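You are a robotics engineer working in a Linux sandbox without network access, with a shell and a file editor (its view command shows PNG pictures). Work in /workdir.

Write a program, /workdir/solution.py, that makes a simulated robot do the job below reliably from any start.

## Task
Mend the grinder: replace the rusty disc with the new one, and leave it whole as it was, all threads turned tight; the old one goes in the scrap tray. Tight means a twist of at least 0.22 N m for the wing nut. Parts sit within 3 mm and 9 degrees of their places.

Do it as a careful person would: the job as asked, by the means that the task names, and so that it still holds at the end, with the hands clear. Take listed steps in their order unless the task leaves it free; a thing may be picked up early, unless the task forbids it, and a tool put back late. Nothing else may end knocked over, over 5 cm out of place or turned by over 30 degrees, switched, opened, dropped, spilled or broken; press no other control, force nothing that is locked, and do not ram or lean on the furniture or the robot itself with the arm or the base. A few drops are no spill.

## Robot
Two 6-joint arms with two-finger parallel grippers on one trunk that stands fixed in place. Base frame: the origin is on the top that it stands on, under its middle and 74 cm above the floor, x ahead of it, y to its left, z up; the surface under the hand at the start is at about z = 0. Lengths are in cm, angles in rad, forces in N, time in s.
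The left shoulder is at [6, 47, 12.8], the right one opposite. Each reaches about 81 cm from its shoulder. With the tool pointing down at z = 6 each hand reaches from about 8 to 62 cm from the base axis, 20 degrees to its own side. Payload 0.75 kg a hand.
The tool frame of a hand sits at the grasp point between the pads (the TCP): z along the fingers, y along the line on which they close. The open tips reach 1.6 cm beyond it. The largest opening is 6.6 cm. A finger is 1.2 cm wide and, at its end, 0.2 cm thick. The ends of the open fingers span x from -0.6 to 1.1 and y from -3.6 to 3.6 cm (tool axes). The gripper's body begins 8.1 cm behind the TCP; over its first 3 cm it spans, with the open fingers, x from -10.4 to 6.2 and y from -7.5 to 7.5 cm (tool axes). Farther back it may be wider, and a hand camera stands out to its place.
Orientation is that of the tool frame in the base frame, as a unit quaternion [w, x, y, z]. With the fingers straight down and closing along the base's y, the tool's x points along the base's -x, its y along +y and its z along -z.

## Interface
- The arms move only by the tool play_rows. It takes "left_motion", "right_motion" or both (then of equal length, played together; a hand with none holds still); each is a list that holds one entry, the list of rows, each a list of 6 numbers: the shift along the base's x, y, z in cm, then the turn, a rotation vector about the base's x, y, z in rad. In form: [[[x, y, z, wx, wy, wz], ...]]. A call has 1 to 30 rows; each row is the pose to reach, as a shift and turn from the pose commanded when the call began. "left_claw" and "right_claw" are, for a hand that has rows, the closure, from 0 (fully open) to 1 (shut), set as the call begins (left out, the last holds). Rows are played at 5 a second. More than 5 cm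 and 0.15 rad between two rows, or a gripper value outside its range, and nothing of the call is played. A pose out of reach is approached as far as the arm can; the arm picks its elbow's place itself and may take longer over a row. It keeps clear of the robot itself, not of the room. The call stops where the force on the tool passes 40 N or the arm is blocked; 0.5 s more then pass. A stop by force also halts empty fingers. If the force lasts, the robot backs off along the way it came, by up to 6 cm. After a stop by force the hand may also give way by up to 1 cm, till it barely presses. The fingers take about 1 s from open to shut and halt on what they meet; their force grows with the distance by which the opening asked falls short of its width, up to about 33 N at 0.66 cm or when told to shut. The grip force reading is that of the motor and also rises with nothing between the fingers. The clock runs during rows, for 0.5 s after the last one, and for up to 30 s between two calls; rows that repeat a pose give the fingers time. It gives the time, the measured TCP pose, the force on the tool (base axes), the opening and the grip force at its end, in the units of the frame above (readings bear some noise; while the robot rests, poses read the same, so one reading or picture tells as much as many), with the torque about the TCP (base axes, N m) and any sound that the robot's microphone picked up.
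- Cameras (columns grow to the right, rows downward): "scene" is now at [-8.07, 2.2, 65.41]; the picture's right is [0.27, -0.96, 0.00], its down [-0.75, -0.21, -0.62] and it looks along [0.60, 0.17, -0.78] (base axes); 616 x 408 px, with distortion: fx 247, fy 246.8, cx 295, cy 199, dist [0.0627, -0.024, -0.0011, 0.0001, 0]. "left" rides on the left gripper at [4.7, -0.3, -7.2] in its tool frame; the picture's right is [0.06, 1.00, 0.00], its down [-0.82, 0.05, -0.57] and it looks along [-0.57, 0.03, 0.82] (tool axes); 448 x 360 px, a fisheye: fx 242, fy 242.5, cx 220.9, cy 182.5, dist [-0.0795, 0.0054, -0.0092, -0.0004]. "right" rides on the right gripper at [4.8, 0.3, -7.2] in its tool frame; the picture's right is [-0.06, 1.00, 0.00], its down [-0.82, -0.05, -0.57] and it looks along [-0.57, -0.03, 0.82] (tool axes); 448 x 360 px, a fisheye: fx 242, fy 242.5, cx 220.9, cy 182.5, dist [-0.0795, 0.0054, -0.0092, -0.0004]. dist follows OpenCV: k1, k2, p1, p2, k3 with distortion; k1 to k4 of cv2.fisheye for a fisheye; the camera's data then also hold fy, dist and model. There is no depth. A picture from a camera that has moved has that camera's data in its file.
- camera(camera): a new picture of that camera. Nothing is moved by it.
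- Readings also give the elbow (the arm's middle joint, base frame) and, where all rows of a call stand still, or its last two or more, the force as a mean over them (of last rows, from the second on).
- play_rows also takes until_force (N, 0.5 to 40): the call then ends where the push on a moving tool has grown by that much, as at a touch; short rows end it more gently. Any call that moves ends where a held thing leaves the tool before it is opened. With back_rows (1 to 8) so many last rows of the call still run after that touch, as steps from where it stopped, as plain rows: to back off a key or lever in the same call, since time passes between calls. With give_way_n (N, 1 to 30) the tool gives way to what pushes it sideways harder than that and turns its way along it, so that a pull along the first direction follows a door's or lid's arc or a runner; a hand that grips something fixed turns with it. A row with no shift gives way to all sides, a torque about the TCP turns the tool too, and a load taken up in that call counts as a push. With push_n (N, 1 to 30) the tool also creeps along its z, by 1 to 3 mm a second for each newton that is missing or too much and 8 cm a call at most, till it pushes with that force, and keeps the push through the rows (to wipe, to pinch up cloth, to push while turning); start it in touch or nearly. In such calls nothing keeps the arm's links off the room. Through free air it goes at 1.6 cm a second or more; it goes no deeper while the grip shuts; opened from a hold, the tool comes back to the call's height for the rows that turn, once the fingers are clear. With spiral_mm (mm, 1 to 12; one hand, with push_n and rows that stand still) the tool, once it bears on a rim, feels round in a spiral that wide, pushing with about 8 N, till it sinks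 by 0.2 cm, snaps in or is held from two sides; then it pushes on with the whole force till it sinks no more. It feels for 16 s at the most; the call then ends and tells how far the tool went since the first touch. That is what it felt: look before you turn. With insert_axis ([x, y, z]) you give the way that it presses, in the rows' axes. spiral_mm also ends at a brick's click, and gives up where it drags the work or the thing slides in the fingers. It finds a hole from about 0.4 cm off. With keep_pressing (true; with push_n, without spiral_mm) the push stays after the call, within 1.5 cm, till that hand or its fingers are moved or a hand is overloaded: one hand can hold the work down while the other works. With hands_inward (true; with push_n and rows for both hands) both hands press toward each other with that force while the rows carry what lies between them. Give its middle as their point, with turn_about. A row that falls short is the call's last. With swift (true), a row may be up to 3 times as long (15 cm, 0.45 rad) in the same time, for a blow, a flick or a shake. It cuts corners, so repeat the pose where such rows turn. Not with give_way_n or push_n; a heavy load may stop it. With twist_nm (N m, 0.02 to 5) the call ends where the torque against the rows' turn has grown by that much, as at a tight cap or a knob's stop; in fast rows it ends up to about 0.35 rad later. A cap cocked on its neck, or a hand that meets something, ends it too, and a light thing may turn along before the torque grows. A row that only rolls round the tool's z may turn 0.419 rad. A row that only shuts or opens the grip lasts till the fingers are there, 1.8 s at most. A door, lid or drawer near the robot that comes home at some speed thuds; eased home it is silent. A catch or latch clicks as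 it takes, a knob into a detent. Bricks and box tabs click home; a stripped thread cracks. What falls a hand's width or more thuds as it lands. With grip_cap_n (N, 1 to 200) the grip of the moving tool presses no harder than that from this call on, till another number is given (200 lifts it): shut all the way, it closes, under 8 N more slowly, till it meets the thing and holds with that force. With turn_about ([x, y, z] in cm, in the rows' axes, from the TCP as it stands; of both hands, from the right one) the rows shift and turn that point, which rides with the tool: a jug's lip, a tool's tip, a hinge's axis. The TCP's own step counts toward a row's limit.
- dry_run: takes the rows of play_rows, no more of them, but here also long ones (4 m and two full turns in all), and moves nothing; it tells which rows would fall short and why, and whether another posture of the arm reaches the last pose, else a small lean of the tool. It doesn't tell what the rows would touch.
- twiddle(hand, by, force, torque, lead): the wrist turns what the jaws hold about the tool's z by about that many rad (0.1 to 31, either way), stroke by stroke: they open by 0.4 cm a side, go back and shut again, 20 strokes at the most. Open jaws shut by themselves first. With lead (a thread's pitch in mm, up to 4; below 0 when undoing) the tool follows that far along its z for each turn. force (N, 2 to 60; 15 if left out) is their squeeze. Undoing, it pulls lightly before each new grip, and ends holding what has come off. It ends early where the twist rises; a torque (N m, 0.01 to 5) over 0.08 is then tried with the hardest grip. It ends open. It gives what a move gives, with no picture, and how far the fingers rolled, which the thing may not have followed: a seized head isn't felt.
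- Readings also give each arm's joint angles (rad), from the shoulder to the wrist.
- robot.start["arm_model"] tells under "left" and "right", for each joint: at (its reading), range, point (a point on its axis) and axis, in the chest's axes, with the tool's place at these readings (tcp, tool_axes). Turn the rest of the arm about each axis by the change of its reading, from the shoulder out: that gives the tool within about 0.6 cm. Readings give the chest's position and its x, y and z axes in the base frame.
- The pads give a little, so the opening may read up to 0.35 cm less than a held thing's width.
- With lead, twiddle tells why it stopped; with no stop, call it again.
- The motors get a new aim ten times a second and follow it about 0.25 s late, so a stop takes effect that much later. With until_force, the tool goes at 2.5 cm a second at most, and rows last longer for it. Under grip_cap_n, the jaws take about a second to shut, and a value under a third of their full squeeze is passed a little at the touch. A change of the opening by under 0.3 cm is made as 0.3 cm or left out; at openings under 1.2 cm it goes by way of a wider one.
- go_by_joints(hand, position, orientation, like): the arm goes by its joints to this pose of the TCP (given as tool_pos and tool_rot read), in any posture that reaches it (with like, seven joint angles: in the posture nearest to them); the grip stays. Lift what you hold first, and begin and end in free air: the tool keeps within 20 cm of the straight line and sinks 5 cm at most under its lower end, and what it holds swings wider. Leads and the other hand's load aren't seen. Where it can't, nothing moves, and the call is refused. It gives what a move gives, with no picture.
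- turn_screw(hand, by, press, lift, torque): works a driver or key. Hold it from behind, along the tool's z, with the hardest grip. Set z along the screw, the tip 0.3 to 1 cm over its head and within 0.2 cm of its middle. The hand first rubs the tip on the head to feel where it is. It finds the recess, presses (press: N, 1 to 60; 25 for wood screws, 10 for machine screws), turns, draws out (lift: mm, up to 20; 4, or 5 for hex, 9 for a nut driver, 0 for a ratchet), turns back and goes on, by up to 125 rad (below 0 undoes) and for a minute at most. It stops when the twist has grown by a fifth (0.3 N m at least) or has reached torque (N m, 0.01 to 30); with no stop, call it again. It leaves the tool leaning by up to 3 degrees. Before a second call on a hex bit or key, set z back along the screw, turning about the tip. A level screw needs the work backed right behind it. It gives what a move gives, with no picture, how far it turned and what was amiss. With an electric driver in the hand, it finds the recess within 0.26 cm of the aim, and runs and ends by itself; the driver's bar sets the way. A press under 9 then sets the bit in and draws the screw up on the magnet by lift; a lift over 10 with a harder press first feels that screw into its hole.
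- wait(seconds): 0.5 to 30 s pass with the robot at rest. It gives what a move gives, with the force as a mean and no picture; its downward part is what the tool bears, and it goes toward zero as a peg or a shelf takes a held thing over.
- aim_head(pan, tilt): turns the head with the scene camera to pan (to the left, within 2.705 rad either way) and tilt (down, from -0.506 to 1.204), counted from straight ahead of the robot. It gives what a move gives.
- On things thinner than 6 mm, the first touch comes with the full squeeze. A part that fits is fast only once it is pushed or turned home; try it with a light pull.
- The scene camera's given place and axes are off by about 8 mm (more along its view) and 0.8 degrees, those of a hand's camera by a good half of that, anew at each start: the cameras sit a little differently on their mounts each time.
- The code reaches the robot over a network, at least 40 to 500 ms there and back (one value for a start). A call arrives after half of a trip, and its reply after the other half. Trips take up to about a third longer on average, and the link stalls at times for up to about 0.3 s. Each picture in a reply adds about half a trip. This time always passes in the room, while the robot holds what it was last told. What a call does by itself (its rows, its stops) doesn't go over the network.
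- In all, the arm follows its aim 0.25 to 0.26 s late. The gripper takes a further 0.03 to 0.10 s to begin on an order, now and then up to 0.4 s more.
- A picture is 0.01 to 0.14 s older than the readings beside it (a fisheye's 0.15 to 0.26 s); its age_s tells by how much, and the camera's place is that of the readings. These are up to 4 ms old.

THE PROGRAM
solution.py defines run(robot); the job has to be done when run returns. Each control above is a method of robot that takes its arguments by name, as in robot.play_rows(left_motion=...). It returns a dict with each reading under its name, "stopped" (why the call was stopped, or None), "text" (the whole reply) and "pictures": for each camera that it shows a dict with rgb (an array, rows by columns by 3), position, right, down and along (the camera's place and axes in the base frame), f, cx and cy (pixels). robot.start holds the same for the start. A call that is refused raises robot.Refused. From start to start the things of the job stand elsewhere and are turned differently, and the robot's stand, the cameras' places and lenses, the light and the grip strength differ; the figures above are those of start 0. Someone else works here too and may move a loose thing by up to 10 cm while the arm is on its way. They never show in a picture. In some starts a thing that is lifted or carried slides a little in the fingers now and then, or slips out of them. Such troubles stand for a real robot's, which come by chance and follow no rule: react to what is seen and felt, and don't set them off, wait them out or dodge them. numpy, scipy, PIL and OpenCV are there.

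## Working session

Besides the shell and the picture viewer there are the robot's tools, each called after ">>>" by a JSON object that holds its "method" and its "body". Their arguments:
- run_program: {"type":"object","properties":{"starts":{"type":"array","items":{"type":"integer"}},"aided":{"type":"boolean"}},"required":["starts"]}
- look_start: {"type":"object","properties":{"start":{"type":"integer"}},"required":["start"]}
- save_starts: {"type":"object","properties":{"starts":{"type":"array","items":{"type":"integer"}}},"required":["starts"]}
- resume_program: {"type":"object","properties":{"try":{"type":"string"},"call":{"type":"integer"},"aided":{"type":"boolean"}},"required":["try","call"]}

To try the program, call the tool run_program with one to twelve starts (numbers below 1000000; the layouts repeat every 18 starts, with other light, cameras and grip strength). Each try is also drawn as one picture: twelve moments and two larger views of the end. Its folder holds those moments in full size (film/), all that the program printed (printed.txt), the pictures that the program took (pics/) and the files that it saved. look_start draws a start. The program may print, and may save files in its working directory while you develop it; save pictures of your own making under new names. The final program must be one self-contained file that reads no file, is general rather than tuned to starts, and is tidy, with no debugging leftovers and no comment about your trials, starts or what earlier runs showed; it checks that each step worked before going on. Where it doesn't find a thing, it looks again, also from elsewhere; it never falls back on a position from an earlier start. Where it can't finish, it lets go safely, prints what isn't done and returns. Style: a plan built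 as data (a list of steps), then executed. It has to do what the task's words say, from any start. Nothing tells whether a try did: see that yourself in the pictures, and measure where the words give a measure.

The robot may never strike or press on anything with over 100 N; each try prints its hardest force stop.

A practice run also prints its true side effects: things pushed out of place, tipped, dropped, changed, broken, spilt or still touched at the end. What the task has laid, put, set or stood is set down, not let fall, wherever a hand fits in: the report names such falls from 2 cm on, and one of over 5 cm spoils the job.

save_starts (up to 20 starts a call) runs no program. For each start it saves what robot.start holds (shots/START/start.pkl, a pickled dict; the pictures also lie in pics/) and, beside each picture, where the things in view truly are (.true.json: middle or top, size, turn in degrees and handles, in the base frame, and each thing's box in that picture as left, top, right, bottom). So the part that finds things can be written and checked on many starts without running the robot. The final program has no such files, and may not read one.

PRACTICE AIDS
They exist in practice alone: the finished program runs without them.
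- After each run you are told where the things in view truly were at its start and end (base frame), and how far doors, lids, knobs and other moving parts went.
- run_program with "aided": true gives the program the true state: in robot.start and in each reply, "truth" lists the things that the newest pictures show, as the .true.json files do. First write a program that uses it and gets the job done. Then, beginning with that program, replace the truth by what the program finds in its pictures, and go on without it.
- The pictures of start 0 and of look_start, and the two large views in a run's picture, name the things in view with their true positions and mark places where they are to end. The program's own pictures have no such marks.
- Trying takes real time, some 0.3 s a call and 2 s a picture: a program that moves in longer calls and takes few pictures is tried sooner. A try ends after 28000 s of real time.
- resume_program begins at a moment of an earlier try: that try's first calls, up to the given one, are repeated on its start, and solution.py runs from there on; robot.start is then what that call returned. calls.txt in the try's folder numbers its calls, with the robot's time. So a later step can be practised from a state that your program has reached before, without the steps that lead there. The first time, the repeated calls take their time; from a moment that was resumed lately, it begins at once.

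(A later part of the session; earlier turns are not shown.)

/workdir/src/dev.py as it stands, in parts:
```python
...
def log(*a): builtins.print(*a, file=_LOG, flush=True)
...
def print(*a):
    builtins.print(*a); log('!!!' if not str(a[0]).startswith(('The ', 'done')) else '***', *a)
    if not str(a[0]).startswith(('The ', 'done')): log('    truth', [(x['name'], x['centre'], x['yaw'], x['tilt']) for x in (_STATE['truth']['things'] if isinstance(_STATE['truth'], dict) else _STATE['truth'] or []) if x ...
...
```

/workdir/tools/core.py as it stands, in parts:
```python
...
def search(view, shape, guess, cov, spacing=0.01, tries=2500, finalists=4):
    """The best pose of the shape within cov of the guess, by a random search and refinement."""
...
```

```bash
cd /workdir && cat src/d_arm.py src/d2_space.py
```

```text
# ---------------------------------------------------------------- the arms and their calibration

FULL_OPENING = 6.6
EVENLY = (1, 1, 0.7, 4, 4, 4)       # how much each shift and turn counts toward a miss


class Trouble(Exception):
    """A step did not work."""


class Belief:
    """Kalman filter over what the readings leave out, over the grinder's pose and over that of one loose thing.

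    Each arm has six joint offsets, the sag of two joints, its camera's place on the mount and a
    small local error that is forgotten as the arm moves on."""

    ARM = [0.012] * 3 + [0.045] * 3 + [1e-4] * 2 + [0.45, 0.45, 0.9] + [0.008] * 3 + [0.06] * 3 + [0.002] * 3
    SLOTS = {"grinder": slice(40, 46), "thing": slice(46, 52)}

    def __init__(self):
        self.P = spread(*self.ARM, *self.ARM, *[1] * 12)
        self.x = np.zeros(len(self.P))
        self.anchors = {slot: pose() for slot in self.SLOTS}

    def expect(self, slot, T, cov):
        """Starts afresh on the pose of the grinder or of the thing."""
        own = self.SLOTS[slot]
        self.x[own], self.P[own], self.P[:, own] = 0, 0, 0
        self.P[own, own], self.anchors[slot] = cov, T

    def place(self, slot, x=None):
        return moved(self.anchors[slot], (self.x if x is None else x)[self.SLOTS[slot]])

    def predict(self, model):
        """A pose that depends on the state, its derivative and its covariance."""
        T = model(self.x)
        J = np.stack([step_between(T, model(self.x + e)) * 1e6 for e in np.eye(len(self.x)) * 1e-6], 1)
        return T, J, J @ self.P @ J.T

    def update(self, model, fit):
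        """Takes in a measured pose unless it contradicts what is known."""
        noise = 2 * fit.cov
        start = self.x.copy()
        for _ in range(2):
            T, J, cov = self.predict(model)
            surprise = step_between(T, fit.T) + J @ (self.x - start)
            weight = np.linalg.inv(cov + noise)
            if surprise @ weight @ surprise > 60:
                self.x = start
                return False
            gain = self.P @ J.T @ weight
            self.x = start + gain @ surprise
        self.P -= gain @ (cov + noise) @ gain.T
        return True

    def as_seen(self, view, slot):
        return lambda x: inv(view.place(x)) @ self.place(slot, x)

    def take_in(self, view, slot, fit):
        """A fit of the grinder or the thing in a hand's picture tells on its place and on the camera's."""
        done = self.update(self.as_seen(view, slot), fit)
        view.T = view.place(self.x)
        return done

    def sight(self, view, slot, shape, spacing, least=GOOD):
        """Finds the grinder or the thing near where it is believed to be."""
        guess, _, cov = self.predict(self.as_seen(view, slot))
        fit = search(view, shape, guess, 3 * cov, spacing)
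        return fit.is_good(least) and self.take_in(view, slot, fit)

    def unsettle(self, shift):
        """The grinder stands loose: it may have been nudged by about so many cm."""
        own = self.SLOTS["grinder"]
        self.P[own, own] += spread(shift, shift, 0, 0, 0, shift / 8)

    def forget(self, first, share):
        local = slice(first + 14, first + 20)
        self.x[local] *= share
        self.P[local] *= share
        self.P[:, local] *= share
        self.P[local, local] += (1 - share * share) * spread(*self.ARM[14:])


class Arm:
    """One arm. Poses are true ones: the readings corrected by the belief.

    The joints are soft, so the command leads them by their sag and friction. Where the command stands
    (told) and how much a load adds to the sag are kept up to date by a small Kalman filter."""

    JOINTS = [0, 1, 3, 4, 5, 6]
    SAG = np.array([[5.3e-4, -2.1e-4], [0, 2.6e-4]])        # shoulder and elbow, in rad for each cm of their levers
    FRICTION = np.array([0, 2.5e-4, 1.7e-4, 0, 0, 0])

    def __init__(self, link, belief, side):
        self.link, self.belief, self.side = link, belief, side
        self.sign = 1 if side == "left" else -1
        self.first = 0 if side == "left" else len(Belief.ARM)
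        model, chest = link.last["arm_model"][side], np.array(link.last["chest position"])
        self.zero, self.limits, axes, points = (np.array(model[k], float)[self.JOINTS]
                                                for k in ("at", "range", "axis", "point"))
        self.axes, self.points = unit(axes), points + chest
        self.rest = pose(model["tcp"] + chest, orthonormal(model["tool_axes"]))
        self.mount = inv(self.read_pose()) @ View(link.last["pictures"][side]).T
        self.load, self.doubt = 0.0, spread(*[0.25] * 3, *[0.007] * 3, 0)
        self.told = self.command(self.posed())
        self.seen_at = self.joints()

    def reading(self, name):
        return self.link.last[f"{self.side}_{name}"]

    def joints(self):
        return np.array(self.reading("joint angles"))[self.JOINTS]

    def read_pose(self):
        w, x, y, z = self.reading("tool_rot")
        return pose(self.reading("tool_pos"), Rotation.from_quat([x, y, z, w]).as_matrix())

    def chain(self, q):
        """The tool's pose and Jacobian at these joint angles."""
        T, axes, points = pose(), [], []
        for axis, point, R in zip(self.axes, self.points, rot(self.axes * (q - self.zero)[:, None])):
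            axes.append(T[:3, :3] @ axis)
            points.append(apply(T, point))
            T = T @ pose(point - R @ point, R)
        T = T @ self.rest
        return T, np.vstack([np.cross(axes, T[:3, 3] - points).T, np.transpose(axes)])

    def correction(self, q, x):
        """Takes the pose read at joint angles q to the true one."""
        x = x[self.first:]
        read, J = self.chain(q)
        true = self.chain(q + x[:6] - np.r_[0, x[6:8] * J[2, 1:3], 0, 0, 0])[0]
        return shifted(true, x[14:20]) @ inv(read)

    def tool(self):
        return self.correction(self.joints(), self.belief.x) @ self.read_pose()

    def camera_mount(self, x=None):
        return moved(self.mount, (self.belief.x if x is None else x)[self.first + 8:self.first + 14])

    def solve(self, T, q, true=True):
        """Joint angles near q for a true (or a read) pose."""
        q = q.copy()
        for _ in range(40):
            now, J = self.chain(q)
            miss = gap(self.correction(q, self.belief.x) @ now if true else now, T)
            if norm(miss * [1, 1, 1, 30, 30, 30]) < 0.003:
                return q
            change = np.linalg.solve(J.T @ J + 1e-4 * np.eye(6), J.T @ miss)
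            q += change / max(1, np.abs(change).max() / 0.3)
        return None

    def posture(self, goal):
        """Joint angles for a true pose; None if it is out of reach."""
        q = self.joints()
        q[5] -= step_between(self.tool(), pose(R=goal[:3, :3]))[5] * self.sign
        q = self.solve(goal, q)
        if q is None:
            return None
        q[5] = wrap(q[5])
        return q if self.allows(q) else None

    def within_reach(self, goal):
        """The pose, drawn toward the shoulder if it lies a little too far out."""
        inward = unit((self.points[0] - goal[:3, 3]) * [1, 1, 0])
        nearer = (pose(inward * step) @ goal for step in range(8))
        return next((T for T in nearer if self.posture(T) is not None), goal)

    def sweep(self, start, end):
        """The poses that a glide from one pose to another passes; none if either is out of reach."""
        a, b = self.posture(start), self.posture(end)
        if a is None or b is None:
            return []
        count = math.ceil(max(norm(gap(start, end)[:3]) / 1.5, np.abs(b - a).max() / 0.15)) + 1
        return [pose(p, (self.correction(q, self.belief.x) @ self.chain(q)[0])[:3, :3])
                for p, q in zip(np.linspace(start[:3, 3], end[:3, 3], count), np.linspace(a, b, count))]

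    def allows(self, q):
        """Whether the joints are within their ranges and the wrist is not behind the trunk."""
        if q is None:
            return False
        x, y, _ = apply(self.chain(q)[0], -20 * Z)
        return (x > 7 or y * self.sign > 10) and np.all((q > self.limits[:, 0] + 0.03) & (q < self.limits[:, 1] - 0.03))

    def spare_shoulder(self, q, shoulder):
        """The same place with the sticky shoulder left where it is, if that costs no more than a slight lean."""
        J = self.chain(q)[1][:3]
        change = np.r_[0, 1, -np.linalg.solve(J[:, 2:5], J[:, 1]), 0] * (shoulder - q[1])
        return q + change if np.abs(change).max() < 0.03 else q

    def posed(self):
        """The joint angles that give the pose read."""
        q = self.solve(self.read_pose(), self.joints(), true=False)
        return self.joints() if q is None else q

    def levers(self, q):
        return self.chain(q)[1][2] * [0, 1, 1, 0, 0, 0]

    def friction(self, q):
        return 0.0024 + self.FRICTION * np.abs(self.levers(q))

    def command(self, q, way=0):
        """The command that holds the joints at q, or draws them there from one way."""
        levers = self.levers(q)
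        return q + np.r_[0, self.SAG @ levers[1:3], 0, 0, 0] + self.load * levers + way * self.friction(q)

    def learn(self, miss, noise, size):
        """Takes in by how much the joints overshot a move of that size through free air."""
        T, J = self.chain(self.told)
        rates = np.c_[np.linalg.pinv(J, 1e-4) @ carry(pose(R=T[:3, :3])), -self.levers(self.told)]
        rates[:, :3] = rates[:, :3] @ T[:3, :3].T
        self.doubt += spread(*[0.03] * 3, *[0.001] * 3, 0) * (1 + 3 * min(size, 1))
        cov = rates @ self.doubt @ rates.T + spread(*noise)
        if miss @ np.linalg.solve(cov, miss) < 100:
            gain = self.doubt @ rates.T @ np.linalg.inv(cov)
            change = gain @ miss
            self.told, self.load = self.told + rates[:, :6] @ change[:6], self.load + change[6]
            self.doubt -= gain @ cov @ gain.T

    def play(self, path, claw=None, **options):
        """Commands one set of joint angles after the other, and keeps track of the command."""
        if claw is not None:
            options[f"{self.side}_claw"] = float(np.clip(claw, 0, 1))
        origin = self.chain(self.told)[0]
        options[f"{self.side}_motion"] = [[gap(origin, self.chain(q)[0]).tolist() for q in path]]
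        reply = self.link.call("play_rows", **options)
        if not reply["stopped"] and "out of reach" not in reply["text"]:
            self.told = path[-1].copy()
            return reply
        row = re.search(r"row (\d+).*on the row's line", reply["stopped"] or "")
        if row:
            before, after = [self.told, *path][min(int(row[1]), len(path)) - 1:][:2]
            J = self.chain(after)[1]
            way = J @ (after - before)
            self.told = before + (after - before) * (way @ J @ (self.posed() - before)) / (way @ way + 1e-6)
        else:
            self.told = self.posed()
        self.doubt += spread(*[0.4] * 3, *[0.01] * 3, 0)
        return reply

    def glide(self, goal, speed=2.5, free=True, **options):
        """One straight move, which is learnt from if it goes through free air; else the tool may end pressing."""
        end = self.posture(goal)
        if end is None:
            raise Trouble(f"the {self.side} hand cannot reach {np.round(goal[:3, 3], 1)}")
        start, read = self.posed(), self.read_pose()
        if abs(end[1] - start[1]) < 0.005:
            end = self.spare_shoulder(end, start[1])
        shift = self.chain(end)[0][:3, 3] - read[:3, 3]
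        count = math.ceil(max(norm(shift) / speed, norm((end - start)[[0, 3, 4, 5]]) / 0.1, 1))
        last, path = start, []
        for t in np.arange(1, count + 1) / count:
            between = start + (end - start) * t
            q = self.solve(pose(read[:3, 3] + shift * t, self.chain(between)[0][:3, :3]), between, true=False)
            q = q if self.allows(q) else between
            way, last = np.sign(q - last) * (np.abs(q - last) * count > 0.0012), q
            path.append(self.command(q, way))
        path = [(self.told + path[0]) / 2] * (norm(path[0] - self.told) > 0.06) + path
        path += [path[-1]] * 2 + [self.command(end)] * 2
        for first in range(-(-len(path) % 30), len(path), 30):
            reply = self.play(path[max(first, 0):first + 30], **options)
            if reply["stopped"]:
                return reply
        if free:
            now = self.posed()
            stuck = (now - start) * way < 0.001
            self.learn(now - end, np.hypot(0.0025, stuck * self.friction(end)), np.abs(end - start).max())
        return reply

    def move(self, goal, within=None, speed=2.5, weights=EVENLY, bearing=23, **options):
        """Goes to a true pose through free air; with within, it corrects until it lies so many cm near.

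        It gives up when it is held back, or bears on something with so many newtons."""
        for _ in range(1 if within is None else 8):
            if within is not None and norm(gap(self.tool(), goal) * weights) < within:
                return
            if self.glide(goal, speed, **options)["stopped"]:
                raise Trouble(f"the {self.side} arm was stopped: {self.link.last['stopped']}")
            force = self.reading("contact_force")
            if norm(gap(self.tool(), goal)[:3]) > 2.5 or norm(force) > 23 or force[2] > bearing:
                raise Trouble(f"something holds the {self.side} arm back")

    def bear(self, depth):
        """Sets the command so far below (or above) the place where the arm bears on nothing."""
        q = self.posed()
        aim = self.command(q) + np.linalg.pinv(self.chain(q)[1], 1e-4) @ [0, 0, -depth, 0, 0, 0]
        return self.play([*np.linspace(self.told, aim, 4)[1:], aim, aim])

    def comes_free(self):
        """Whether what the jaws hold follows a light upward pull."""
        start = self.tool()[2, 3]
        self.bear(-0.5)
        if self.tool()[2, 3] - start > 0.15:
            return True
        self.bear(0)
        return False

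    def wound(self):
        """The wrist's commanded roll, anticlockwise from above."""
        return self.sign * self.told[5]

    def roll(self, angle, **options):
        """Turns the wrist alone, anticlockwise from above; tells whether it was stopped."""
        end = self.told + np.r_[np.zeros(5), self.sign * angle]
        return self.play(np.linspace(self.told, end, math.ceil(abs(angle) / 0.3) + 1)[1:], **options)["stopped"]

    def grip(self, opening):
        """Opens the jaws to so many cm, or shuts them on a load that is yet to be felt; gives the opening."""
        self.play([self.told], claw=1 - opening / FULL_OPENING, grip_cap_n=200 if opening else 30)
        self.doubt[6], self.doubt[:, 6] = 0, 0
        self.load, self.doubt[6, 6] = (0.0, 0.0) if opening else (self.load, 2.5e-4 ** 2)
        return self.reading("opening")

    def look(self):
        """A new picture from the hand's camera, whose place as a function of the state is view.place."""
        view = View(self.link.call("camera", camera=self.side)["pictures"][self.side])
        q, read = self.joints(), self.read_pose()
        self.belief.forget(self.first, math.exp(-norm((q - self.seen_at) * [4, 4, 4, 2, 2, 0.5]) - 0.03))
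        self.seen_at = q
        view.place = lambda x: self.correction(q, x) @ read @ self.camera_mount(x)
        view.T = view.place(self.belief.x)
        view.finger_marks, covers = fingers(max(self.reading("opening"), 0))
        view.hiding = [(covers, inv(self.camera_mount()))]
        return view

    def check_mount(self, view):
        """Finds the camera's place on the hand from the empty fingers in its picture."""
        def model(x):
            return inv(self.camera_mount(x))
        guess, _, cov = self.belief.predict(model)
        covers, view.hiding = view.hiding[0][0], []
        fit = search(view, view.finger_marks, guess, 2 * cov + spread(*[0.05] * 3, *[0.004] * 3))
        fit.cov = fit.cov + spread(*[0.02] * 3, *[0.002] * 3)
        done = fit.score > 0.45 and self.belief.update(model, fit)
        view.T, view.hiding = view.place(self.belief.x), [(covers, model(self.belief.x))]
        return done


class Link:
    """The robot, with its newest readings."""

    def __init__(self, robot):
        self.robot, self.last = robot, robot.start

    def call(self, name, **arguments):
        try:
            reply = getattr(self.robot, name)(**arguments)
        except self.robot.Refused as refusal:
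            raise Trouble(f"{name} was refused: {refusal}") from refusal
        if "time_s" in reply:
            self.last = reply
        return reply


# ---------------------------------------------------------------- finding a way for the hand

CRUISE = 23                     # height of the TCP at which hand and load clear the grinder
CLUTTER = 3.2                   # height of the things that lie about on the table
ASIDES = [pose()] + [pose(p) for reach in (4, 8, 12) for p in ring(reach, 0, 8)]


def hand_points(opening):
    """Points all over the hand, in the tool frame, but for the very ends of the fingers."""
    prisms = [block(-1.7, 1.7, -7.5, 7.5, -9.8, -6.6), block(-11, 3, -2.8, 2.8, -13.5, -8.1),
              block(2, 6.4, -1.5, 1.5, -9.5, -6), block(-4, 4, -4, 4, -22, -13)]
    tip, root = block(-0.4, 1, 0, 0.5, 0.9, 0)[0], block(-3.4, 3.2, 0, 3.8, -6.6, 0)[0]
    prisms += [tuple((face + [0, opening / 2, 0]) * [1, side, 1] for face in (tip, root)) for side in (1, -1)]
    points = []
    for a, b in prisms:
        counts = [math.ceil(norm(edge) / 1.2) + 1 for edge in (b[1] - b[0], b[3] - b[0], b[0] - a[0])]
        faces = np.linspace(a, b, counts[2])
        grid = np.linspace(*(np.linspace(faces[:, i], faces[:, k], counts[0]) for i, k in ((0, 1), (3, 2))), counts[1])
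        grid[1:-1, 1:-1, 1:-1] = np.nan
        points.append(grid[np.isfinite(grid[..., 0])])
    return np.vstack(points)


class Space:
    """The room that the points of an arm's hand and load have among obstacles and over the table."""

    def __init__(self, arm, points, obstacles, room):
        self.arm, self.points, self.obstacles, self.room = arm, points, obstacles, room

    def clearance(self, T):
        points = apply(T, self.points)
        cells = np.clip((points[:, :2] - GRID[0, 0]) / CELL, 0, np.array(self.room.shape) - 1).astype(int)
        floor = CLUTTER * ((self.room[tuple(cells.T)] < 0.5) & (self.points[:, 2] < -5))
        return min(self.obstacles.clearance(points), (points[:, 2] - floor).min())

    def is_clear(self, way, margin):
        sweeps = (self.arm.sweep(start, end) for start, end in zip(way, way[1:]))
        return all(sweep and all(self.clearance(T) > margin for T in sweep) for sweep in sweeps)

    def rising(self, T, top):
        return self.arm.within_reach(up(max(top - T[2, 3], 0)) @ T)

    def way_up(self, T, top=CRUISE):
        """Poses that lead from T up to a height, first aside if something hangs over it; None if there are none."""
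        margin = min(0.6, self.clearance(T) - 0.25)
        for out in (aside @ T for aside in ASIDES):
            if self.is_clear([T, out], margin) and self.is_clear([out, self.rising(out, top)], margin):
                return [out, self.rising(out, top)]
        return None

    def way_back(self, distance):
        """The pose so far back along the fingers or, if something stands there, more nearly straight up."""
        now = self.arm.tool()

        def room(end):
            return min(0.6, min(map(self.clearance, self.arm.sweep(now, end)[1:]), default=-9))
        ends = (up(distance - back) @ now @ up(-back) for back in (distance, distance / 2, 0))
        return max(map(self.arm.within_reach, ends), key=room)

    def admits(self, T, margin=0.5):
        return self.clearance(T) > margin and self.arm.posture(T) is not None and self.way_up(T) is not None

    def lets_pass(self, way):
        """Whether the hand can get to the first of the poses and from there closely by things to the last."""
        return all(self.clearance(T) > 0.3 for T in way[::-1]) and self.is_clear(way, 0.3) and self.admits(way[0])

    def route(self, goal):
        """The poses to pass on the way to the goal: none where it is near and clear, else up, across and down."""
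        now = self.arm.tool()
        margin = min(1, self.clearance(now), self.clearance(goal)) - 0.3
        if apart(now, goal) < 1.5 and self.is_clear([now, goal], margin):
            return []
        for top in (np.clip(max(now[2, 3], goal[2, 3]), 7, CRUISE), CRUISE):
            rise, fall = (self.way_up(T, top) or [self.rising(T, top)] for T in (now, goal))
            if self.is_clear([rise[-1], fall[-1]], 2.5):
                break
        way = [now]
        for T in rise + fall[::-1]:
            if all(norm(gap(T, other) * EVENLY) > 1 for other in (way[-1], goal)):
                way.append(T)
        return way[1:]
```

```bash
cd /workdir && cat src/dev.py && cat runs/050_start82/printed.txt | head -40 && grep -n "thread" runs/050_start82/log.txt | head
```

```text
# ================= development only =================
import pickle, time as _time, os
np.set_printoptions(precision=2, suppress=True, linewidth=220)
_LOG = open('log.txt', 'w'); _EV = []; _STATE = {'n': 0, 'pic': 0, 'truth': None}
import builtins
def log(*a): builtins.print(*a, file=_LOG, flush=True)
def f2(v): return '[' + ' '.join('%.2f' % x for x in np.ravel(v)) + ']'
def fpose(T): return f2(T[:3, 3]) + ' lean %.1f hd %.0f' % (np.degrees(lean(T)) if T[2, 2] > 0 else 180 - np.degrees(lean(T)), np.degrees(heading(T)))
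def truth(name):
    t = _STATE['truth'] or []
    t = t['things'] if isinstance(t, dict) else t
    return [(x['centre'], x['yaw'], x['tilt']) for x in t if x['name'] == name]
_call = Link.call
def _logged(self, name, **a):
    r = _call(self, name, **a); _STATE['n'] += 1
    if r.get('truth'):
        new = r['truth']; new = new['things'] if isinstance(new, dict) else new
        old = _STATE['truth'] or []; old = old['things'] if isinstance(old, dict) else old
        _STATE['truth'] = new + [x for x in old if x['name'] not in [y['name'] for y in new]]
    if name == 'camera':
        _STATE['pic'] = _STATE['n']; _EV.append(dict(kind='pic', n=_STATE['n'], pic=r['pictures'][a['camera']], cam=a['camera'], truth=r.get('truth'), last={k: v for k, v in self.last.items() if k not in ('pictures', 'text', 'truth', 'arm_model')}))
        log('#%d camera %s' % (_STATE['n'], a['camera']))
    else:
        side = 'left' if 'left_motion' in a or a.get('hand') == 'left' else 'right'
        opts = {k: (round(v, 2) if isinstance(v, float) else v) for k, v in a.items() if 'motion' not in k}
        rows = a.get(side + '_motion', [[[0] * 6]])[0]
        extra = {k: v for k, v in r.items() if not k.startswith(('left_', 'right_', 'chest', 'head', 'stopped', 'stops')) and 'allow' not in k and k not in ('truth', 'text', 'pictures', 'time_s')}
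        arm = _STATE.get(side)
        log('#%d t%.0f %s %s n%d %s %s ->' % (_STATE['n'], r.get('time_s', 0), name[:4], side[0], len(rows), f2(rows[-1]), opts or ''), fpose(arm.tool()) if arm else '',
            'F', f2(r.get(side + '_mean force', r[side + '_contact_force'])), 'Tz', r[side + '_ft_torque'][2], 'op', r[side + '_opening'], 'gf', r[side + '_finger_force'], r['stopped'] or '', extra or '')
    return r
Link.call = _logged
_ainit = Arm.__init__
def _arm_init(self, link, belief, side):
    _ainit(self, link, belief, side); _STATE[side] = self
Arm.__init__ = _arm_init
_play = Arm.play
def _arm_play(self, path, claw=None, **o):
    before = self.told.copy(); r = _play(self, path, claw, **o)
    _EV.append(dict(kind='play', n=_STATE['n'], side=self.side, before=before, path=np.array(path), told=self.told.copy(), posed=self.posed(), joints=self.joints(), read=self.read_pose(), tool=self.tool(), load=self.load, stopped=r['stopped'], force=self.reading('contact_force'), torque=self.reading('ft_torque'), opening=self.reading('opening'), truth=r.get('truth')))
    return r
Arm.play = _arm_play
_search = search
def _name(shape): return next((k for k, v in globals().items() if v is shape), 'fingers' if not shape.solids else 'joined')
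def search(view, shape, guess, cov, *a, **k):
    f = _search(view, shape, guess, cov, *a, **k); _note(view, shape, guess, cov, f); return f
def _note(view, shape, guess, cov, f, tag='fit'):
    log('   ' + tag + ' %s score %.2f n %d strain %.1f step %s sd %s' % (_name(shape), f.score, f.count, f.strain, f2(step_between(guess, f.T) * [1, 1, 1, 57, 57, 57]), f2(np.sqrt(np.diag(f.cov)) * [1, 1, 1, 57, 57, 57])), fpose(view.T @ f.T) if shape.solids or shape is TRAY else '')
    _EV.append(dict(kind='fit', n=_STATE['pic'], name=_name(shape), T=f.T, guess=guess, cov=cov, score=f.score, camT=view.T, shape=(shape.solids, shape.marks, shape.covers), hiding=[((s.solids, s.marks, s.covers), T) for s, T in view.hiding]))
_upd = Belief.update
def _update(self, model, fit):
    ok = _upd(self, model, fit)
    if not ok: log('   UPDATE REJECTED')
    return ok
Belief.update = _update
def checkpoint(job, k):
    robot, job.link.robot = job.link.robot, None
    last = job.link.last; job.link.last = {a: v for a, v in last.items() if a != 'pictures'}
    pickle.dump((k, _dump(job)), open('cp_%03d.pkl' % _STATE['n'], 'wb')); job.link.robot, job.link.last = robot, last
    log('=== checkpoint after step', k, 'call', _STATE['n'])
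import io, types
class _P(pickle.Pickler):
    def persistent_id(self, o):
        if isinstance(o, (type, types.FunctionType, Shape)):
            if isinstance(o, Shape):
                n = _name(o)
                return n if n in globals() else None
            if globals().get(o.__name__) is o and o.__module__ == __name__: return o.__name__
class _U(pickle.Unpickler):
    def persistent_load(self, n): return globals()[n]
def _dump(o):
    f = io.BytesIO(); _P(f).dump(o); return f.getvalue()
def restore(robot, path):
    k, data = pickle.load(open(path, 'rb')); job = _U(io.BytesIO(data)).load(); job.link.robot = robot
    _STATE['n'] = int(path[-7:-4])
    for a in job.arms.values(): _STATE[a.side] = a
    for fresh in all_parts():
        old = job.parts[fresh.name]
        for key, v in vars(fresh).items():
            if key in ('lies', 'pinches', 'least', 'flat', 'opening', 'patch') or not hasattr(old, key): setattr(old, key, v)
    job.tray.lies = [pose()]; job.tray.visited = getattr(job.tray, "visited", [])
    if job.tray.place is None and "042_start56" in path: job.tray.place = pose((36, 30.3, 0)) @ spin(-2.53)
    return job, k
import builtins
def print(*a):
    builtins.print(*a); log('!!!' if not str(a[0]).startswith(('The ', 'done')) else '***', *a)
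    if not str(a[0]).startswith(('The ', 'done')): log('    truth', [(x['name'], x['centre'], x['yaw'], x['tilt']) for x in (_STATE['truth']['things'] if isinstance(_STATE['truth'], dict) else _STATE['truth'] or []) if x['name'] in str(a[0]).replace('left nut', 'wing nut').replace('right nut', 'wing nut')])
def _wrap(name):
    f = getattr(Job, name)
    def g(self, *a, **k):
        log('> %s %s' % (name, ' '.join(x.name if isinstance(x, Thing) else x if isinstance(x, str) else '' for x in a)))
        r = f(self, *a, **k)
        if name in ('bring_over', 'sits_right', 'free_spot', 'let_go', 'take', 'start_thread', 'regrip', 'screw_on', 'tighten'):
            part = next((x for x in a if isinstance(x, Part)), None) or self.parts[a[0]]
            log('< %s' % name, fpose(r) if isinstance(r, np.ndarray) else r if not isinstance(r, (View, Arm)) else '', truth('wing nut' if part.threaded else part.name), truth('masa grinder'))
        return r
    setattr(Job, name, g)
for _n in 'travel reach_for take pick_up choose_grip find examine push_out regrip unscrew free_spot let_go set_down bring_over sits_right start_thread screw_on tighten recover'.split(): _wrap(_n)
_bf = Thing.best_fit
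def _best_fit(self, view, place, cov, lie=pose()):
    global search
    keep, search = search, _search
    try: f = _bf(self, view, place, cov, lie)
    finally: search = keep
    _note(view, self.shape, inv(view.T) @ place @ lie, cov, f, 'best(%s%.0f at %s)' % ('T' if cov is TUMBLED else 'F', np.degrees(lean(lie)), f2(place[:3, 3]))); return f
Thing.best_fit = _best_fit
def run(robot):
    _STATE['truth'] = robot.start.get('truth'); t = _time.process_time()
    for k, p in robot.start.get('pictures', {}).items(): _EV.append(dict(kind='pic', n=0, pic=p, cam=k))
    try:
        job, done = restore(robot, RESUME) if RESUME else (Job(robot), -1)
        for k, step in enumerate(PLAN):
            if k > done:
                log('>>>', *step)
                if not carry_out(job, step):
                    print('FAILED', *step)
                    for g in GIVING_UP: carry_out(job, g)
                    break
                checkpoint(job, k)
                if k == STOP: break
        else: print('done', job.link.last['time_s'])
    finally:
        log('cpu', _time.process_time() - t)
        if 'left' in _STATE:
            b = _STATE['left'].belief; log('belief', f2(b.x[:20] * np.r_[[57] * 6, 1e4, 1e4, 1, 1, 1, 57, 57, 57, 1, 1, 1, 57, 57, 57]), f2(b.x[20:40] * np.r_[[57] * 6, 1e4, 1e4, 1, 1, 1, 57, 57, 57, 1, 1, 1, 57, 57, 57]), fpose(b.place('grinder')))
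        pickle.dump(_EV, open('events.pkl', 'wb'))
lay_aside brass collar: the right arm was stopped: stopped in row 7 (right hand): the held thing left the tool; the commanded pose is now the measured one
screw_on left nut: the left nut did not take the thread
The left nut is tight at 0.36 N m.
The right nut is tight at 0.33 N m.
done 1114.1
677:> start_thread left nut
723:!!! screw_on left nut: the left nut did not take the thread
729:> start_thread left nut
761:< start_thread  [([22.8, 7.2, 17.8], 111.0, 0), ([15.4, -18.5, 1.0], -22.0, 0)] [([20.0, 1.0, 8.6], -90.0, 0)]
856:> start_thread right nut
916:< start_thread  [([22.8, 7.2, 17.3], 41.0, 0), ([22.8, -5.2, 17.8], -72.0, 0)] [([20.0, 1.0, 8.6], -90.0, 0)]
```

```bash
cd /workdir && sed -n 677,765p runs/050_start82/log.txt | cut -c1-260
```

```text
> start_thread left nut
> pick_up left nut
> find left nut 
> examine left nut  
> travel  
#361 t721 play l n6 [-0.02 0.05 2.32 -0.00 -0.00 -0.00]  -> [22.57 0.90 22.99] lean 1.3 hd -90 F [0.20 -0.70 -0.50] Tz 0.0 op 3.96 gf 0.1  
#362 t726 play l n21 [-4.85 16.20 -0.78 0.05 0.11 1.57]  -> [18.04 17.25 23.05] lean 0.3 hd 0 F [-0.90 -0.60 -0.10] Tz -0.01 op 3.96 gf 0.0  
#363 t729 play l n12 [0.17 -0.16 -15.03 0.00 -0.00 0.02]  -> [17.77 17.26 7.84] lean 0.3 hd -0 F [-0.20 -0.20 -1.40] Tz 0.01 op 3.96 gf 0.0  
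#364 camera left
   best(F0 at [17.90 17.27 0.00]) NUT score 0.70 n 243 strain 1.2 step [0.05 0.03 0.06 0.02 1.03 178.86] sd [0.02 0.04 0.10 0.70 0.55 0.39] [17.91 17.22 0.06] lean 0.7 hd 67
   fit NUT score 0.70 n 242 strain 0.3 step [0.00 -0.01 0.04 0.57 0.01 -0.12] sd [0.02 0.04 0.10 0.71 0.56 0.40] [17.92 17.22 0.04] lean 0.6 hd 67
> choose_grip  left nut 
#365 t732 play l n1 [0.00 0.00 0.00 0.00 0.00 0.00] {'grip_cap_n': 200, 'left_claw': 0.24} -> [17.77 17.24 7.84] lean 0.3 hd -0 F [-0.22 -0.06 -1.17] Tz 0.03 op 5.03 gf 0.1  
> travel  
#366 t734 play l n10 [0.19 -0.06 -2.92 -0.01 -0.02 -0.40]  -> [17.91 17.16 5.03] lean 0.2 hd -23 F [-0.60 -0.30 -0.20] Tz 0.03 op 5.03 gf 0.1  
#367 camera left
   fit NUT score 0.73 n 260 strain 0.4 step [0.03 0.00 -0.02 0.16 -0.15 0.54] sd [0.01 0.03 0.06 0.56 0.46 0.29] [17.94 17.25 0.01] lean 0.5 hd 67
#368 t737 play l n8 [0.11 0.02 -1.84 0.00 0.00 0.01] {'until_force': 20} -> [18.00 17.11 3.16] lean 0.4 hd -23 F [0.10 -1.60 -0.30] Tz 0.01 op 5.03 gf 0.1  
#369 camera left
   fit NUT score 0.69 n 348 strain 1.0 step [0.03 -0.01 -0.07 -0.02 -0.21 0.40] sd [0.01 0.03 0.04 0.42 0.34 0.20] [17.96 17.25 -0.06] lean 0.5 hd 67
#370 t740 play l n7 [0.03 0.05 -1.25 0.00 -0.00 0.01] {'until_force': 20} -> [17.95 17.21 1.90] lean 0.6 hd -23 F [0.70 -0.90 -0.30] Tz 0.05 op 5.03 gf 0.1  
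> take  left nut  
#371 t741 play l n1 [0.00 0.00 0.00 0.00 0.00 0.00] {'grip_cap_n': 30, 'left_claw': 1.0} -> [17.95 17.22 1.90] lean 0.6 hd -23 F [0.61 -1.56 -0.30] Tz 0.02 op 1.29 gf 32.7  
#372 t744 play l n10 [-0.09 0.01 2.09 -0.00 0.00 -0.00] {'until_force': 18} -> [18.03 17.27 4.04] lean 0.3 hd -23 F [0.50 -0.20 -1.30] Tz 0.0 op 1.29 gf 32.8  
< take None [([18.3, 17.2, 3.2], -23.0, 0), ([15.4, -18.5, 1.0], -22.0, 0)] [([20.0, 1.0, 8.6], -90.0, 0)]
> bring_over left nut  
> travel  
#373 t747 play l n13 [-0.23 0.27 18.99 -0.01 0.00 -0.02]  -> [18.05 17.19 23.07] lean 0.2 hd -23 F [-0.70 -0.30 -0.10] Tz 0.01 op 1.29 gf 33.5  
#374 t753 play l n26 [4.56 -9.86 0.39 0.05 0.12 2.08]  -> [22.49 7.39 22.93] lean 0.3 hd 97 F [-0.90 1.30 -1.60] Tz 0.0 op 1.29 gf 33.1  
#375 t754 play l n6 [0.03 -0.08 -1.40 -0.00 0.00 0.00]  -> [22.44 7.32 21.72] lean 0.2 hd 97 F [-0.40 1.40 -0.70] Tz -0.03 op 1.29 gf 32.2  
#376 camera left
   fit NUT score 0.56 n 282 strain 1.2 step [0.01 -0.07 -0.07 -1.10 0.21 -0.16] sd [0.01 0.03 0.04 0.39 0.47 0.22] [22.42 7.41 19.71] lean 1.5 hd -173
   fit joined score 0.61 n 638 strain 1.0 step [0.05 0.07 -0.03 0.29 -0.04 -0.02] sd [0.01 0.02 0.02 0.08 0.06 0.08] [22.51 1.14 -0.10] lean 0.3 hd 0
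#377 t757 play l n8 [0.07 -0.11 -1.45 -0.02 -0.00 0.00]  -> [22.57 7.16 20.04] lean 1.3 hd 97 F [-0.10 -0.40 -1.10] Tz -0.01 op 1.29 gf 33.4  
#378 camera left
   fit NUT score 0.59 n 329 strain 0.1 step [-0.01 -0.02 -0.02 -0.13 0.36 -0.13] sd [0.01 0.03 0.04 0.41 0.38 0.20] [22.56 7.20 18.03] lean 0.2 hd -173
   fit joined score 0.61 n 666 strain 1.2 step [-0.07 0.07 -0.00 0.13 0.12 -0.01] sd [0.01 0.02 0.02 0.07 0.05 0.07] [22.43 1.11 -0.07] lean 0.3 hd 0
#379 t759 play l n5 [-0.05 0.01 -0.52 0.00 0.01 0.00]  -> [22.52 7.22 19.62] lean 1.3 hd 97 F [1.00 -1.90 0.30] Tz -0.02 op 1.29 gf 32.8  
#380 t762 play l n11 [0.02 -0.03 -1.20 -0.01 -0.00 0.00]  -> [22.52 7.20 19.06] lean 2.2 hd 97 F [-0.60 3.30 3.20] Tz 0.0 op 1.29 gf 33.1  
#381 camera left
   fit NUT score 0.60 n 330 strain 0.1 step [0.00 0.02 0.02 0.06 -0.22 -0.05] sd [0.01 0.03 0.04 0.41 0.38 0.20] [22.51 7.19 17.06] lean 0.9 hd -173
   fit joined score 0.61 n 676 strain 0.2 step [0.01 -0.02 0.01 0.00 0.03 0.01] sd [0.01 0.02 0.02 0.07 0.05 0.06] [22.51 1.03 -0.05] lean 0.1 hd 0
< bring_over None [([22.8, 7.0, 18.2], 97.0, 2), ([15.4, -18.5, 1.0], -22.0, 0)] [([20.0, 1.0, 8.6], -90.0, 0)]
#382 t764 play l n5 [-0.02 0.00 0.46 -0.01 -0.01 -0.00]  -> [22.52 7.20 19.06] lean 2.2 hd 97 F [-0.69 1.11 1.68] Tz -0.02 op 1.29 gf 32.9  
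#383 t768 play l n19 [-0.00 -0.00 0.00 0.01 0.06 0.58] {'twist_nm': 0.2} -> [22.48 7.09 19.08] lean 2.7 hd 131 F [0.60 -1.80 0.10] Tz 0.0 op 1.29 gf 33.0  
#384 t770 play l n5 [-0.03 -0.10 0.79 -0.01 -0.00 0.00]  -> [22.44 7.18 19.38] lean 2.4 hd 131 F [-1.26 1.89 -2.00] Tz -0.01 op 1.29 gf 32.6  
!!! screw_on left nut: the left nut did not take the thread
    truth [('wing nut', [22.7, 7.0, 18.6], 131.0, 2), ('wing nut', [15.4, -18.5, 1.0], -22.0, 0)]
> recover 
#385 t770 play l n1 [0.00 0.00 0.00 0.00 0.00 0.00] {'grip_cap_n': 30, 'left_claw': 1.0} -> [22.45 7.17 19.40] lean 2.4 hd 131 F [-0.90 1.88 -2.57] Tz -0.01 op 1.29 gf 33.6  
#386 t773 play l n10 [-0.09 0.29 3.40 0.01 0.00 -0.01]  -> [22.47 7.28 23.05] lean 2.1 hd 131 F [2.40 -4.10 0.90] Tz 0.01 op 1.29 gf 33.3  
> screw_on left nut
> start_thread left nut
> bring_over left nut  
> travel  
#387 t774 play l n2 [0.11 -0.04 -0.83 0.02 0.02 0.11]  -> [22.45 7.28 22.81] lean 2.0 hd 137 F [1.40 -0.70 1.90] Tz -0.03 op 1.29 gf 33.4  
#388 t781 play l n30 [-0.05 -0.07 -0.75 0.08 0.24 2.99]  -> [22.50 7.32 21.93] lean 1.4 hd -52 F [-1.10 1.50 -1.10] Tz 0.0 op 1.26 gf 33.0  
#389 t787 play l n30 [0.07 0.02 0.16 0.07 0.20 2.59]  -> [22.67 7.23 21.23] lean 0.8 hd 98 F [0.80 0.30 -1.90] Tz -0.02 op 1.26 gf 32.9  
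#390 camera left
   fit NUT score 0.50 n 324 strain 9.9 step [-0.02 0.05 0.06 0.96 1.11 -13.45] sd [0.01 0.03 0.04 0.45 0.43 0.22] [22.68 7.22 19.29] lean 0.9 hd 174
   fit NUT score 0.51 n 325 strain 1.0 step [-0.01 0.07 0.08 1.32 0.90 -13.50] sd [0.01 0.03 0.04 0.50 0.45 0.22] [22.67 7.20 19.32] lean 1.0 hd 174
   fit joined score 0.59 n 665 strain 0.6 step [0.05 -0.00 -0.03 0.11 -0.08 -0.07] sd [0.01 0.02 0.02 0.08 0.05 0.07] [22.55 1.05 -0.09] lean 0.1 hd -0
#391 t790 play l n7 [0.00 -0.05 -1.36 0.01 0.02 0.00]  -> [22.48 7.17 20.17] lean 1.4 hd 98 F [1.20 -3.70 0.40] Tz -0.03 op 1.26 gf 33.2  
#392 camera left
   fit NUT score 0.51 n 323 strain 0.4 step [0.00 -0.03 -0.03 -0.89 0.05 -0.20] sd [0.01 0.03 0.04 0.52 0.45 0.22] [22.46 7.20 18.19] lean 0.8 hd 173
   fit NUT score 0.51 n 323 strain 0.1 step [0.01 -0.06 -0.06 -1.63 -0.08 -0.28] sd [0.01 0.03 0.04 0.52 0.47 0.22] [22.45 7.23 18.16] lean 1.6 hd 173
   fit joined score 0.61 n 650 strain 0.5 step [-0.04 0.02 0.02 0.02 0.04 0.02] sd [0.01 0.02 0.02 0.07 0.05 0.07] [22.49 1.03 -0.05] lean 0.2 hd -0
#393 t793 play l n6 [0.02 0.00 -0.57 -0.01 0.00 0.00]  -> [22.50 7.23 19.68] lean 1.9 hd 98 F [0.10 -0.10 -0.10] Tz -0.03 op 1.26 gf 32.7  
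#394 t794 play l n5 [0.03 -0.01 -0.05 -0.00 -0.00 -0.00]  -> [22.62 7.31 19.47] lean 1.9 hd 98 F [-1.10 1.20 -1.70] Tz 0.01 op 1.26 gf 33.1  
#395 t796 play l n5 [-0.00 -0.03 0.01 -0.00 -0.00 -0.00]  -> [22.61 7.19 19.56] lean 2.0 hd 98 F [0.50 -1.30 -0.60] Tz -0.02 op 1.26 gf 32.9  
#396 t798 play l n11 [0.01 -0.02 -1.21 0.01 0.00 0.00]  -> [22.59 7.30 18.79] lean 2.1 hd 98 F [-0.10 -0.40 4.30] Tz 0.05 op 1.18 gf 32.8  
#397 camera left
   fit NUT score 0.53 n 319 strain 1.9 step [0.01 -0.04 0.01 0.60 0.59 -5.70] sd [0.02 0.03 0.05 0.56 0.47 0.25] [22.55 7.32 16.82] lean 1.2 hd 168
   fit joined score 0.60 n 674 strain 0.2 step [-0.03 0.02 0.02 -0.00 0.04 0.02] sd [0.01 0.02 0.02 0.06 0.04 0.06] [22.49 1.04 -0.04] lean 0.1 hd 0
< bring_over None [([22.8, 7.2, 17.9], 78.0, 0), ([15.4, -18.5, 1.0], -22.0, 0)] [([20.0, 1.0, 8.6], -90.0, 0)]
#398 t800 play l n5 [0.01 0.09 0.22 -0.01 -0.00 -0.00]  -> [22.60 7.29 18.78] lean 2.1 hd 98 F [0.74 -1.86 5.50] Tz 0.04 op 1.18 gf 32.8  
#399 t805 play l n19 [-0.00 -0.00 0.00 0.02 0.06 0.59] {'twist_nm': 0.2} -> [22.62 7.29 18.67] lean 2.0 hd 132 F [-1.30 -0.50 -1.00] Tz 0.05 op 1.18 gf 33.6  
#400 t807 play l n5 [0.01 0.02 0.64 -0.00 -0.00 0.01]  -> [22.62 7.30 18.67] lean 2.0 hd 132 F [-0.27 -0.14 -13.40] Tz 0.04 op 1.18 gf 32.5  
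#401 t808 play l n5 [0.01 -0.01 -0.50 0.00 0.00 -0.00]  -> [22.62 7.29 18.67] lean 2.0 hd 132 F [0.53 -1.84 -2.70] Tz 0.01 op 1.18 gf 33.5  
> regrip  left nut 
#402 t809 play l n1 [0.00 0.00 0.00 0.00 0.00 0.00] {'grip_cap_n': 200, 'left_claw': 0.24} -> [22.63 7.29 18.67] lean 2.0 hd 132 F [-0.02 -0.29 -1.23] Tz 0.03 op 5.0 gf 0.1  
#403 t812 play l n10 [0.01 -0.01 0.00 0.11 0.26 2.78] {'twist_nm': 0.25} -> [22.72 7.26 18.71] lean 2.1 hd -69 F [0.30 -2.60 0.40] Tz 0.0 op 5.0 gf 0.1  
#404 t814 play l n6 [-0.08 -0.10 -0.13 0.03 -0.02 -0.01]  -> [22.69 7.07 18.65] lean 0.2 hd -69 F [1.50 -3.20 1.30] Tz -0.01 op 5.0 gf 0.1  
< regrip None [([22.8, 7.2, 17.8], 111.0, 0), ([15.4, -18.5, 1.0], -22.0, 0)] [([20.0, 1.0, 8.6], -90.0, 0)]
< start_thread  [([22.8, 7.2, 17.8], 111.0, 0), ([15.4, -18.5, 1.0], -22.0, 0)] [([20.0, 1.0, 8.6], -90.0, 0)]
#405 t815 play l n1 [0.00 0.00 0.00 0.00 0.00 0.00] {'grip_cap_n': 30, 'left_claw': 1.0} -> [22.68 7.02 18.65] lean 0.2 hd -69 F [0.97 -2.51 0.55] Tz 0.0 op 1.29 gf 33.0  
#406 t818 play l n10 [-0.01 0.01 -0.00 -0.07 -0.17 -2.80] {'twist_nm': 0.15} -> [22.39 7.48 18.62] lean 1.2 hd 131 F [-2.50 7.80 0.10] Tz 0.03 op 1.29 gf 33.5  
> regrip  left nut 
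#407 t819 play l n1 [0.00 0.00 0.00 0.00 0.00 0.00] {'grip_cap_n': 200, 'left_claw': 0.24} -> [22.46 7.38 18.66] lean 0.8 hd 131 F [-0.81 2.54 -1.44] Tz -0.01 op 5.0 gf 0.2  
```

```bash
cd /workdir && cat runs/049_start78/printed.txt; ls runs/049_start78; grep -n "twist_nm\": 0.2[,}]\|twist_nm=0.2[,)]\|twist_nm': 0.2[,}]" runs/049_start78/calls.txt | cut -c1-200 | head; head -c 1500 runs/049_start78/calls.txt
```

```text
screw_on left nut: the jaws did not close on the left nut
screw_on left nut: the left nut is not on its stud
screw_on left nut: the left nut does not lie as it was put
screw_on left nut: the left nut does not lie as it was put
screw_on left nut: the left nut did not take the thread
The left nut is tight at 0.39 N m.
The right nut is tight at 0.36 N m.
The grinder is mended.
calls.txt
film
film.png
pics
printed.txt
solution.py
1 3.9 s play_rows
2 8.0 s play_rows
3 9.2 s aim_head
4 9.3 s camera
5 10.8 s camera
6 12.8 s play_rows
7 17.0 s play_rows
8 17.1 s camera
9 22.0 s play_rows
10 22.1 s camera
11 28.3 s play_rows
12 28.4 s camera
13 33.2 s play_rows
14 34.0 s play_rows
15 38.4 s play_rows
16 38.5 s camera
17 43.6 s play_rows
18 43.7 s camera
19 49.8 s play_rows
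20 49.9 s camera
21 51.3 s play_rows
22 55.0 s play_rows
23 55.0 s camera
24 58.1 s play_rows
25 59.8 s play_rows
26 59.8 s camera
27 62.1 s play_rows
28 63.5 s play_rows
29 66.3 s play_rows
30 67.8 s play_rows
31 69.6 s play_rows
32 72.4 s play_rows
33 74.0 s play_rows
34 75.6 s play_rows
35 77.0 s play_rows
36 79.8 s play_rows
37 81.5 s play_rows
38 83.3 s play_rows
39 86.1 s play_rows
40 87.7 s play_rows
41 89.3 s play_rows
42 90.9 s play_rows
43 93.7 s play_rows
44 94.9 s play_rows
45 96.5 s play_rows
46 99.3 s play_rows
47 101.0 s play_rows
48 102.6 s play_rows
49 104.2 s play_rows
50 105.6 s play_rows
51 108.4 s play_rows
52 109.8 s play_rows
53 112.6 s play_rows
54 114.0 s play_rows
55 116.9 s play_rows
56 118.1 s play_rows
57 121.1 s play_rows
58 122.5 s play_rows
59 125.4 s play_rows
60 126.6 s play_rows
61 129.4 s play_rows
62 130.8 s play_rows
63 133.6 s play_rows
64 135.0 s play_rows
65 138.0 s play_rows
66 139.4 s play_rows
67 142.3 s play_rows
68 143.7 s play_rows
69 146.5 s play_rows
70 147.9 s play_rows
71 150.7 s play_rows
72 152.5 s play_rows
73 155.3 s play_rows
74 156.8 s play_rows
75 159.6 s play_rows
76 160.8 s play
```

```bash
cd /workdir && cat > /tmp/pull.py <<'E'
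import glob,re
rows=[]
for f in sorted(glob.glob('/workdir/runs/0[3-5]*/log.txt')):
    L=[l for l in open(f) if l.startswith(('#','!!!','>'))]
    for i,l in enumerate(L):
        if "{'twist_nm': 0.2}" in l and i+2<len(L):
            def g(l):
                m=re.search(r'-> \[(\S+) (\S+) (\S+)\].* F \[(\S+) (\S+) (\S+)\]',l); return [float(x) for x in m.groups()] if m else None
            a,b=g(l),g(L[i+1])
            if a and b: rows.append((round(b[2]-a[2],2), b[5], a[5], a[2], 'FREE' if L[i+2].startswith('!!!') else '', f.split('/')[-2]))
rows.sort()
print(len(rows))
for r in rows: print(r)
E
python3 /tmp/pull.py
```

```text
37
(0.0, -13.87, 2.0, 18.72, '', '037_start48')
(0.0, -13.44, -0.7, 18.73, '', '037_start44')
(0.0, -13.4, -1.0, 18.67, '', '050_start82')
(0.0, -13.23, 2.6, 18.72, '', '050_start82')
(0.0, -12.81, 2.1, 18.83, '', '037_start47')
(0.0, -12.51, 0.9, 18.69, '', '037_start43')
(0.0, -12.51, 2.2, 18.91, '', '037_start42')
(0.0, -10.61, -1.3, 18.8, '', '037_start48')
(0.0, -9.79, 0.6, 18.78, '', '037_start40')
(0.0, -9.14, -5.3, 18.74, '', '037_start46')
(0.01, -15.79, -0.4, 18.74, '', '030_start30')
(0.01, -14.68, -3.6, 18.86, '', '037_start38')
(0.01, -13.95, 3.5, 18.71, '', '030_start36')
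(0.01, -13.88, 0.1, 18.76, '', '037_start37')
(0.01, -13.69, -3.6, 18.64, '', '037_start45')
(0.01, -13.53, -0.9, 18.73, '', '037_start40')
(0.01, -13.52, -5.2, 18.73, '', '050_start78')
(0.01, -13.46, 1.0, 18.78, '', '037_start41')
(0.01, -13.38, 4.8, 18.59, '', '030_start30')
(0.01, -13.28, -0.3, 18.76, '', '037_start37')
(0.01, -13.24, 0.0, 18.74, '', '037_start45')
(0.01, -13.04, 3.2, 18.76, '', '037_start47')
(0.01, -12.87, 2.5, 18.89, '', '037_start42')
(0.01, -12.14, -2.3, 18.78, '', '050_start78')
(0.01, -11.79, 2.0, 18.81, '', '037_start39')
(0.01, -11.61, 3.1, 18.72, '', '030_start35')
(0.01, -11.56, -0.3, 18.73, '', '037_start39')
(0.01, -11.32, 1.5, 18.74, '', '037_start41')
(0.01, -10.96, 1.7, 18.69, '', '030_start35')
(0.01, -10.2, -0.2, 18.76, '', '037_start46')
(0.01, -9.03, -1.1, 18.57, '', '030_start36')
(0.01, -8.16, 4.7, 18.85, '', '037_start44')
(0.02, -14.53, -0.2, 18.78, '', '037_start43')
(0.02, -13.18, 6.1, 18.81, '', '037_start38')
(0.15, -2.52, 1.0, 19.23, 'FREE', '037_start44')
(0.29, -2.67, 1.4, 19.23, 'FREE', '037_start44')
(0.3, -2.0, 0.1, 19.08, 'FREE', '050_start82')
```

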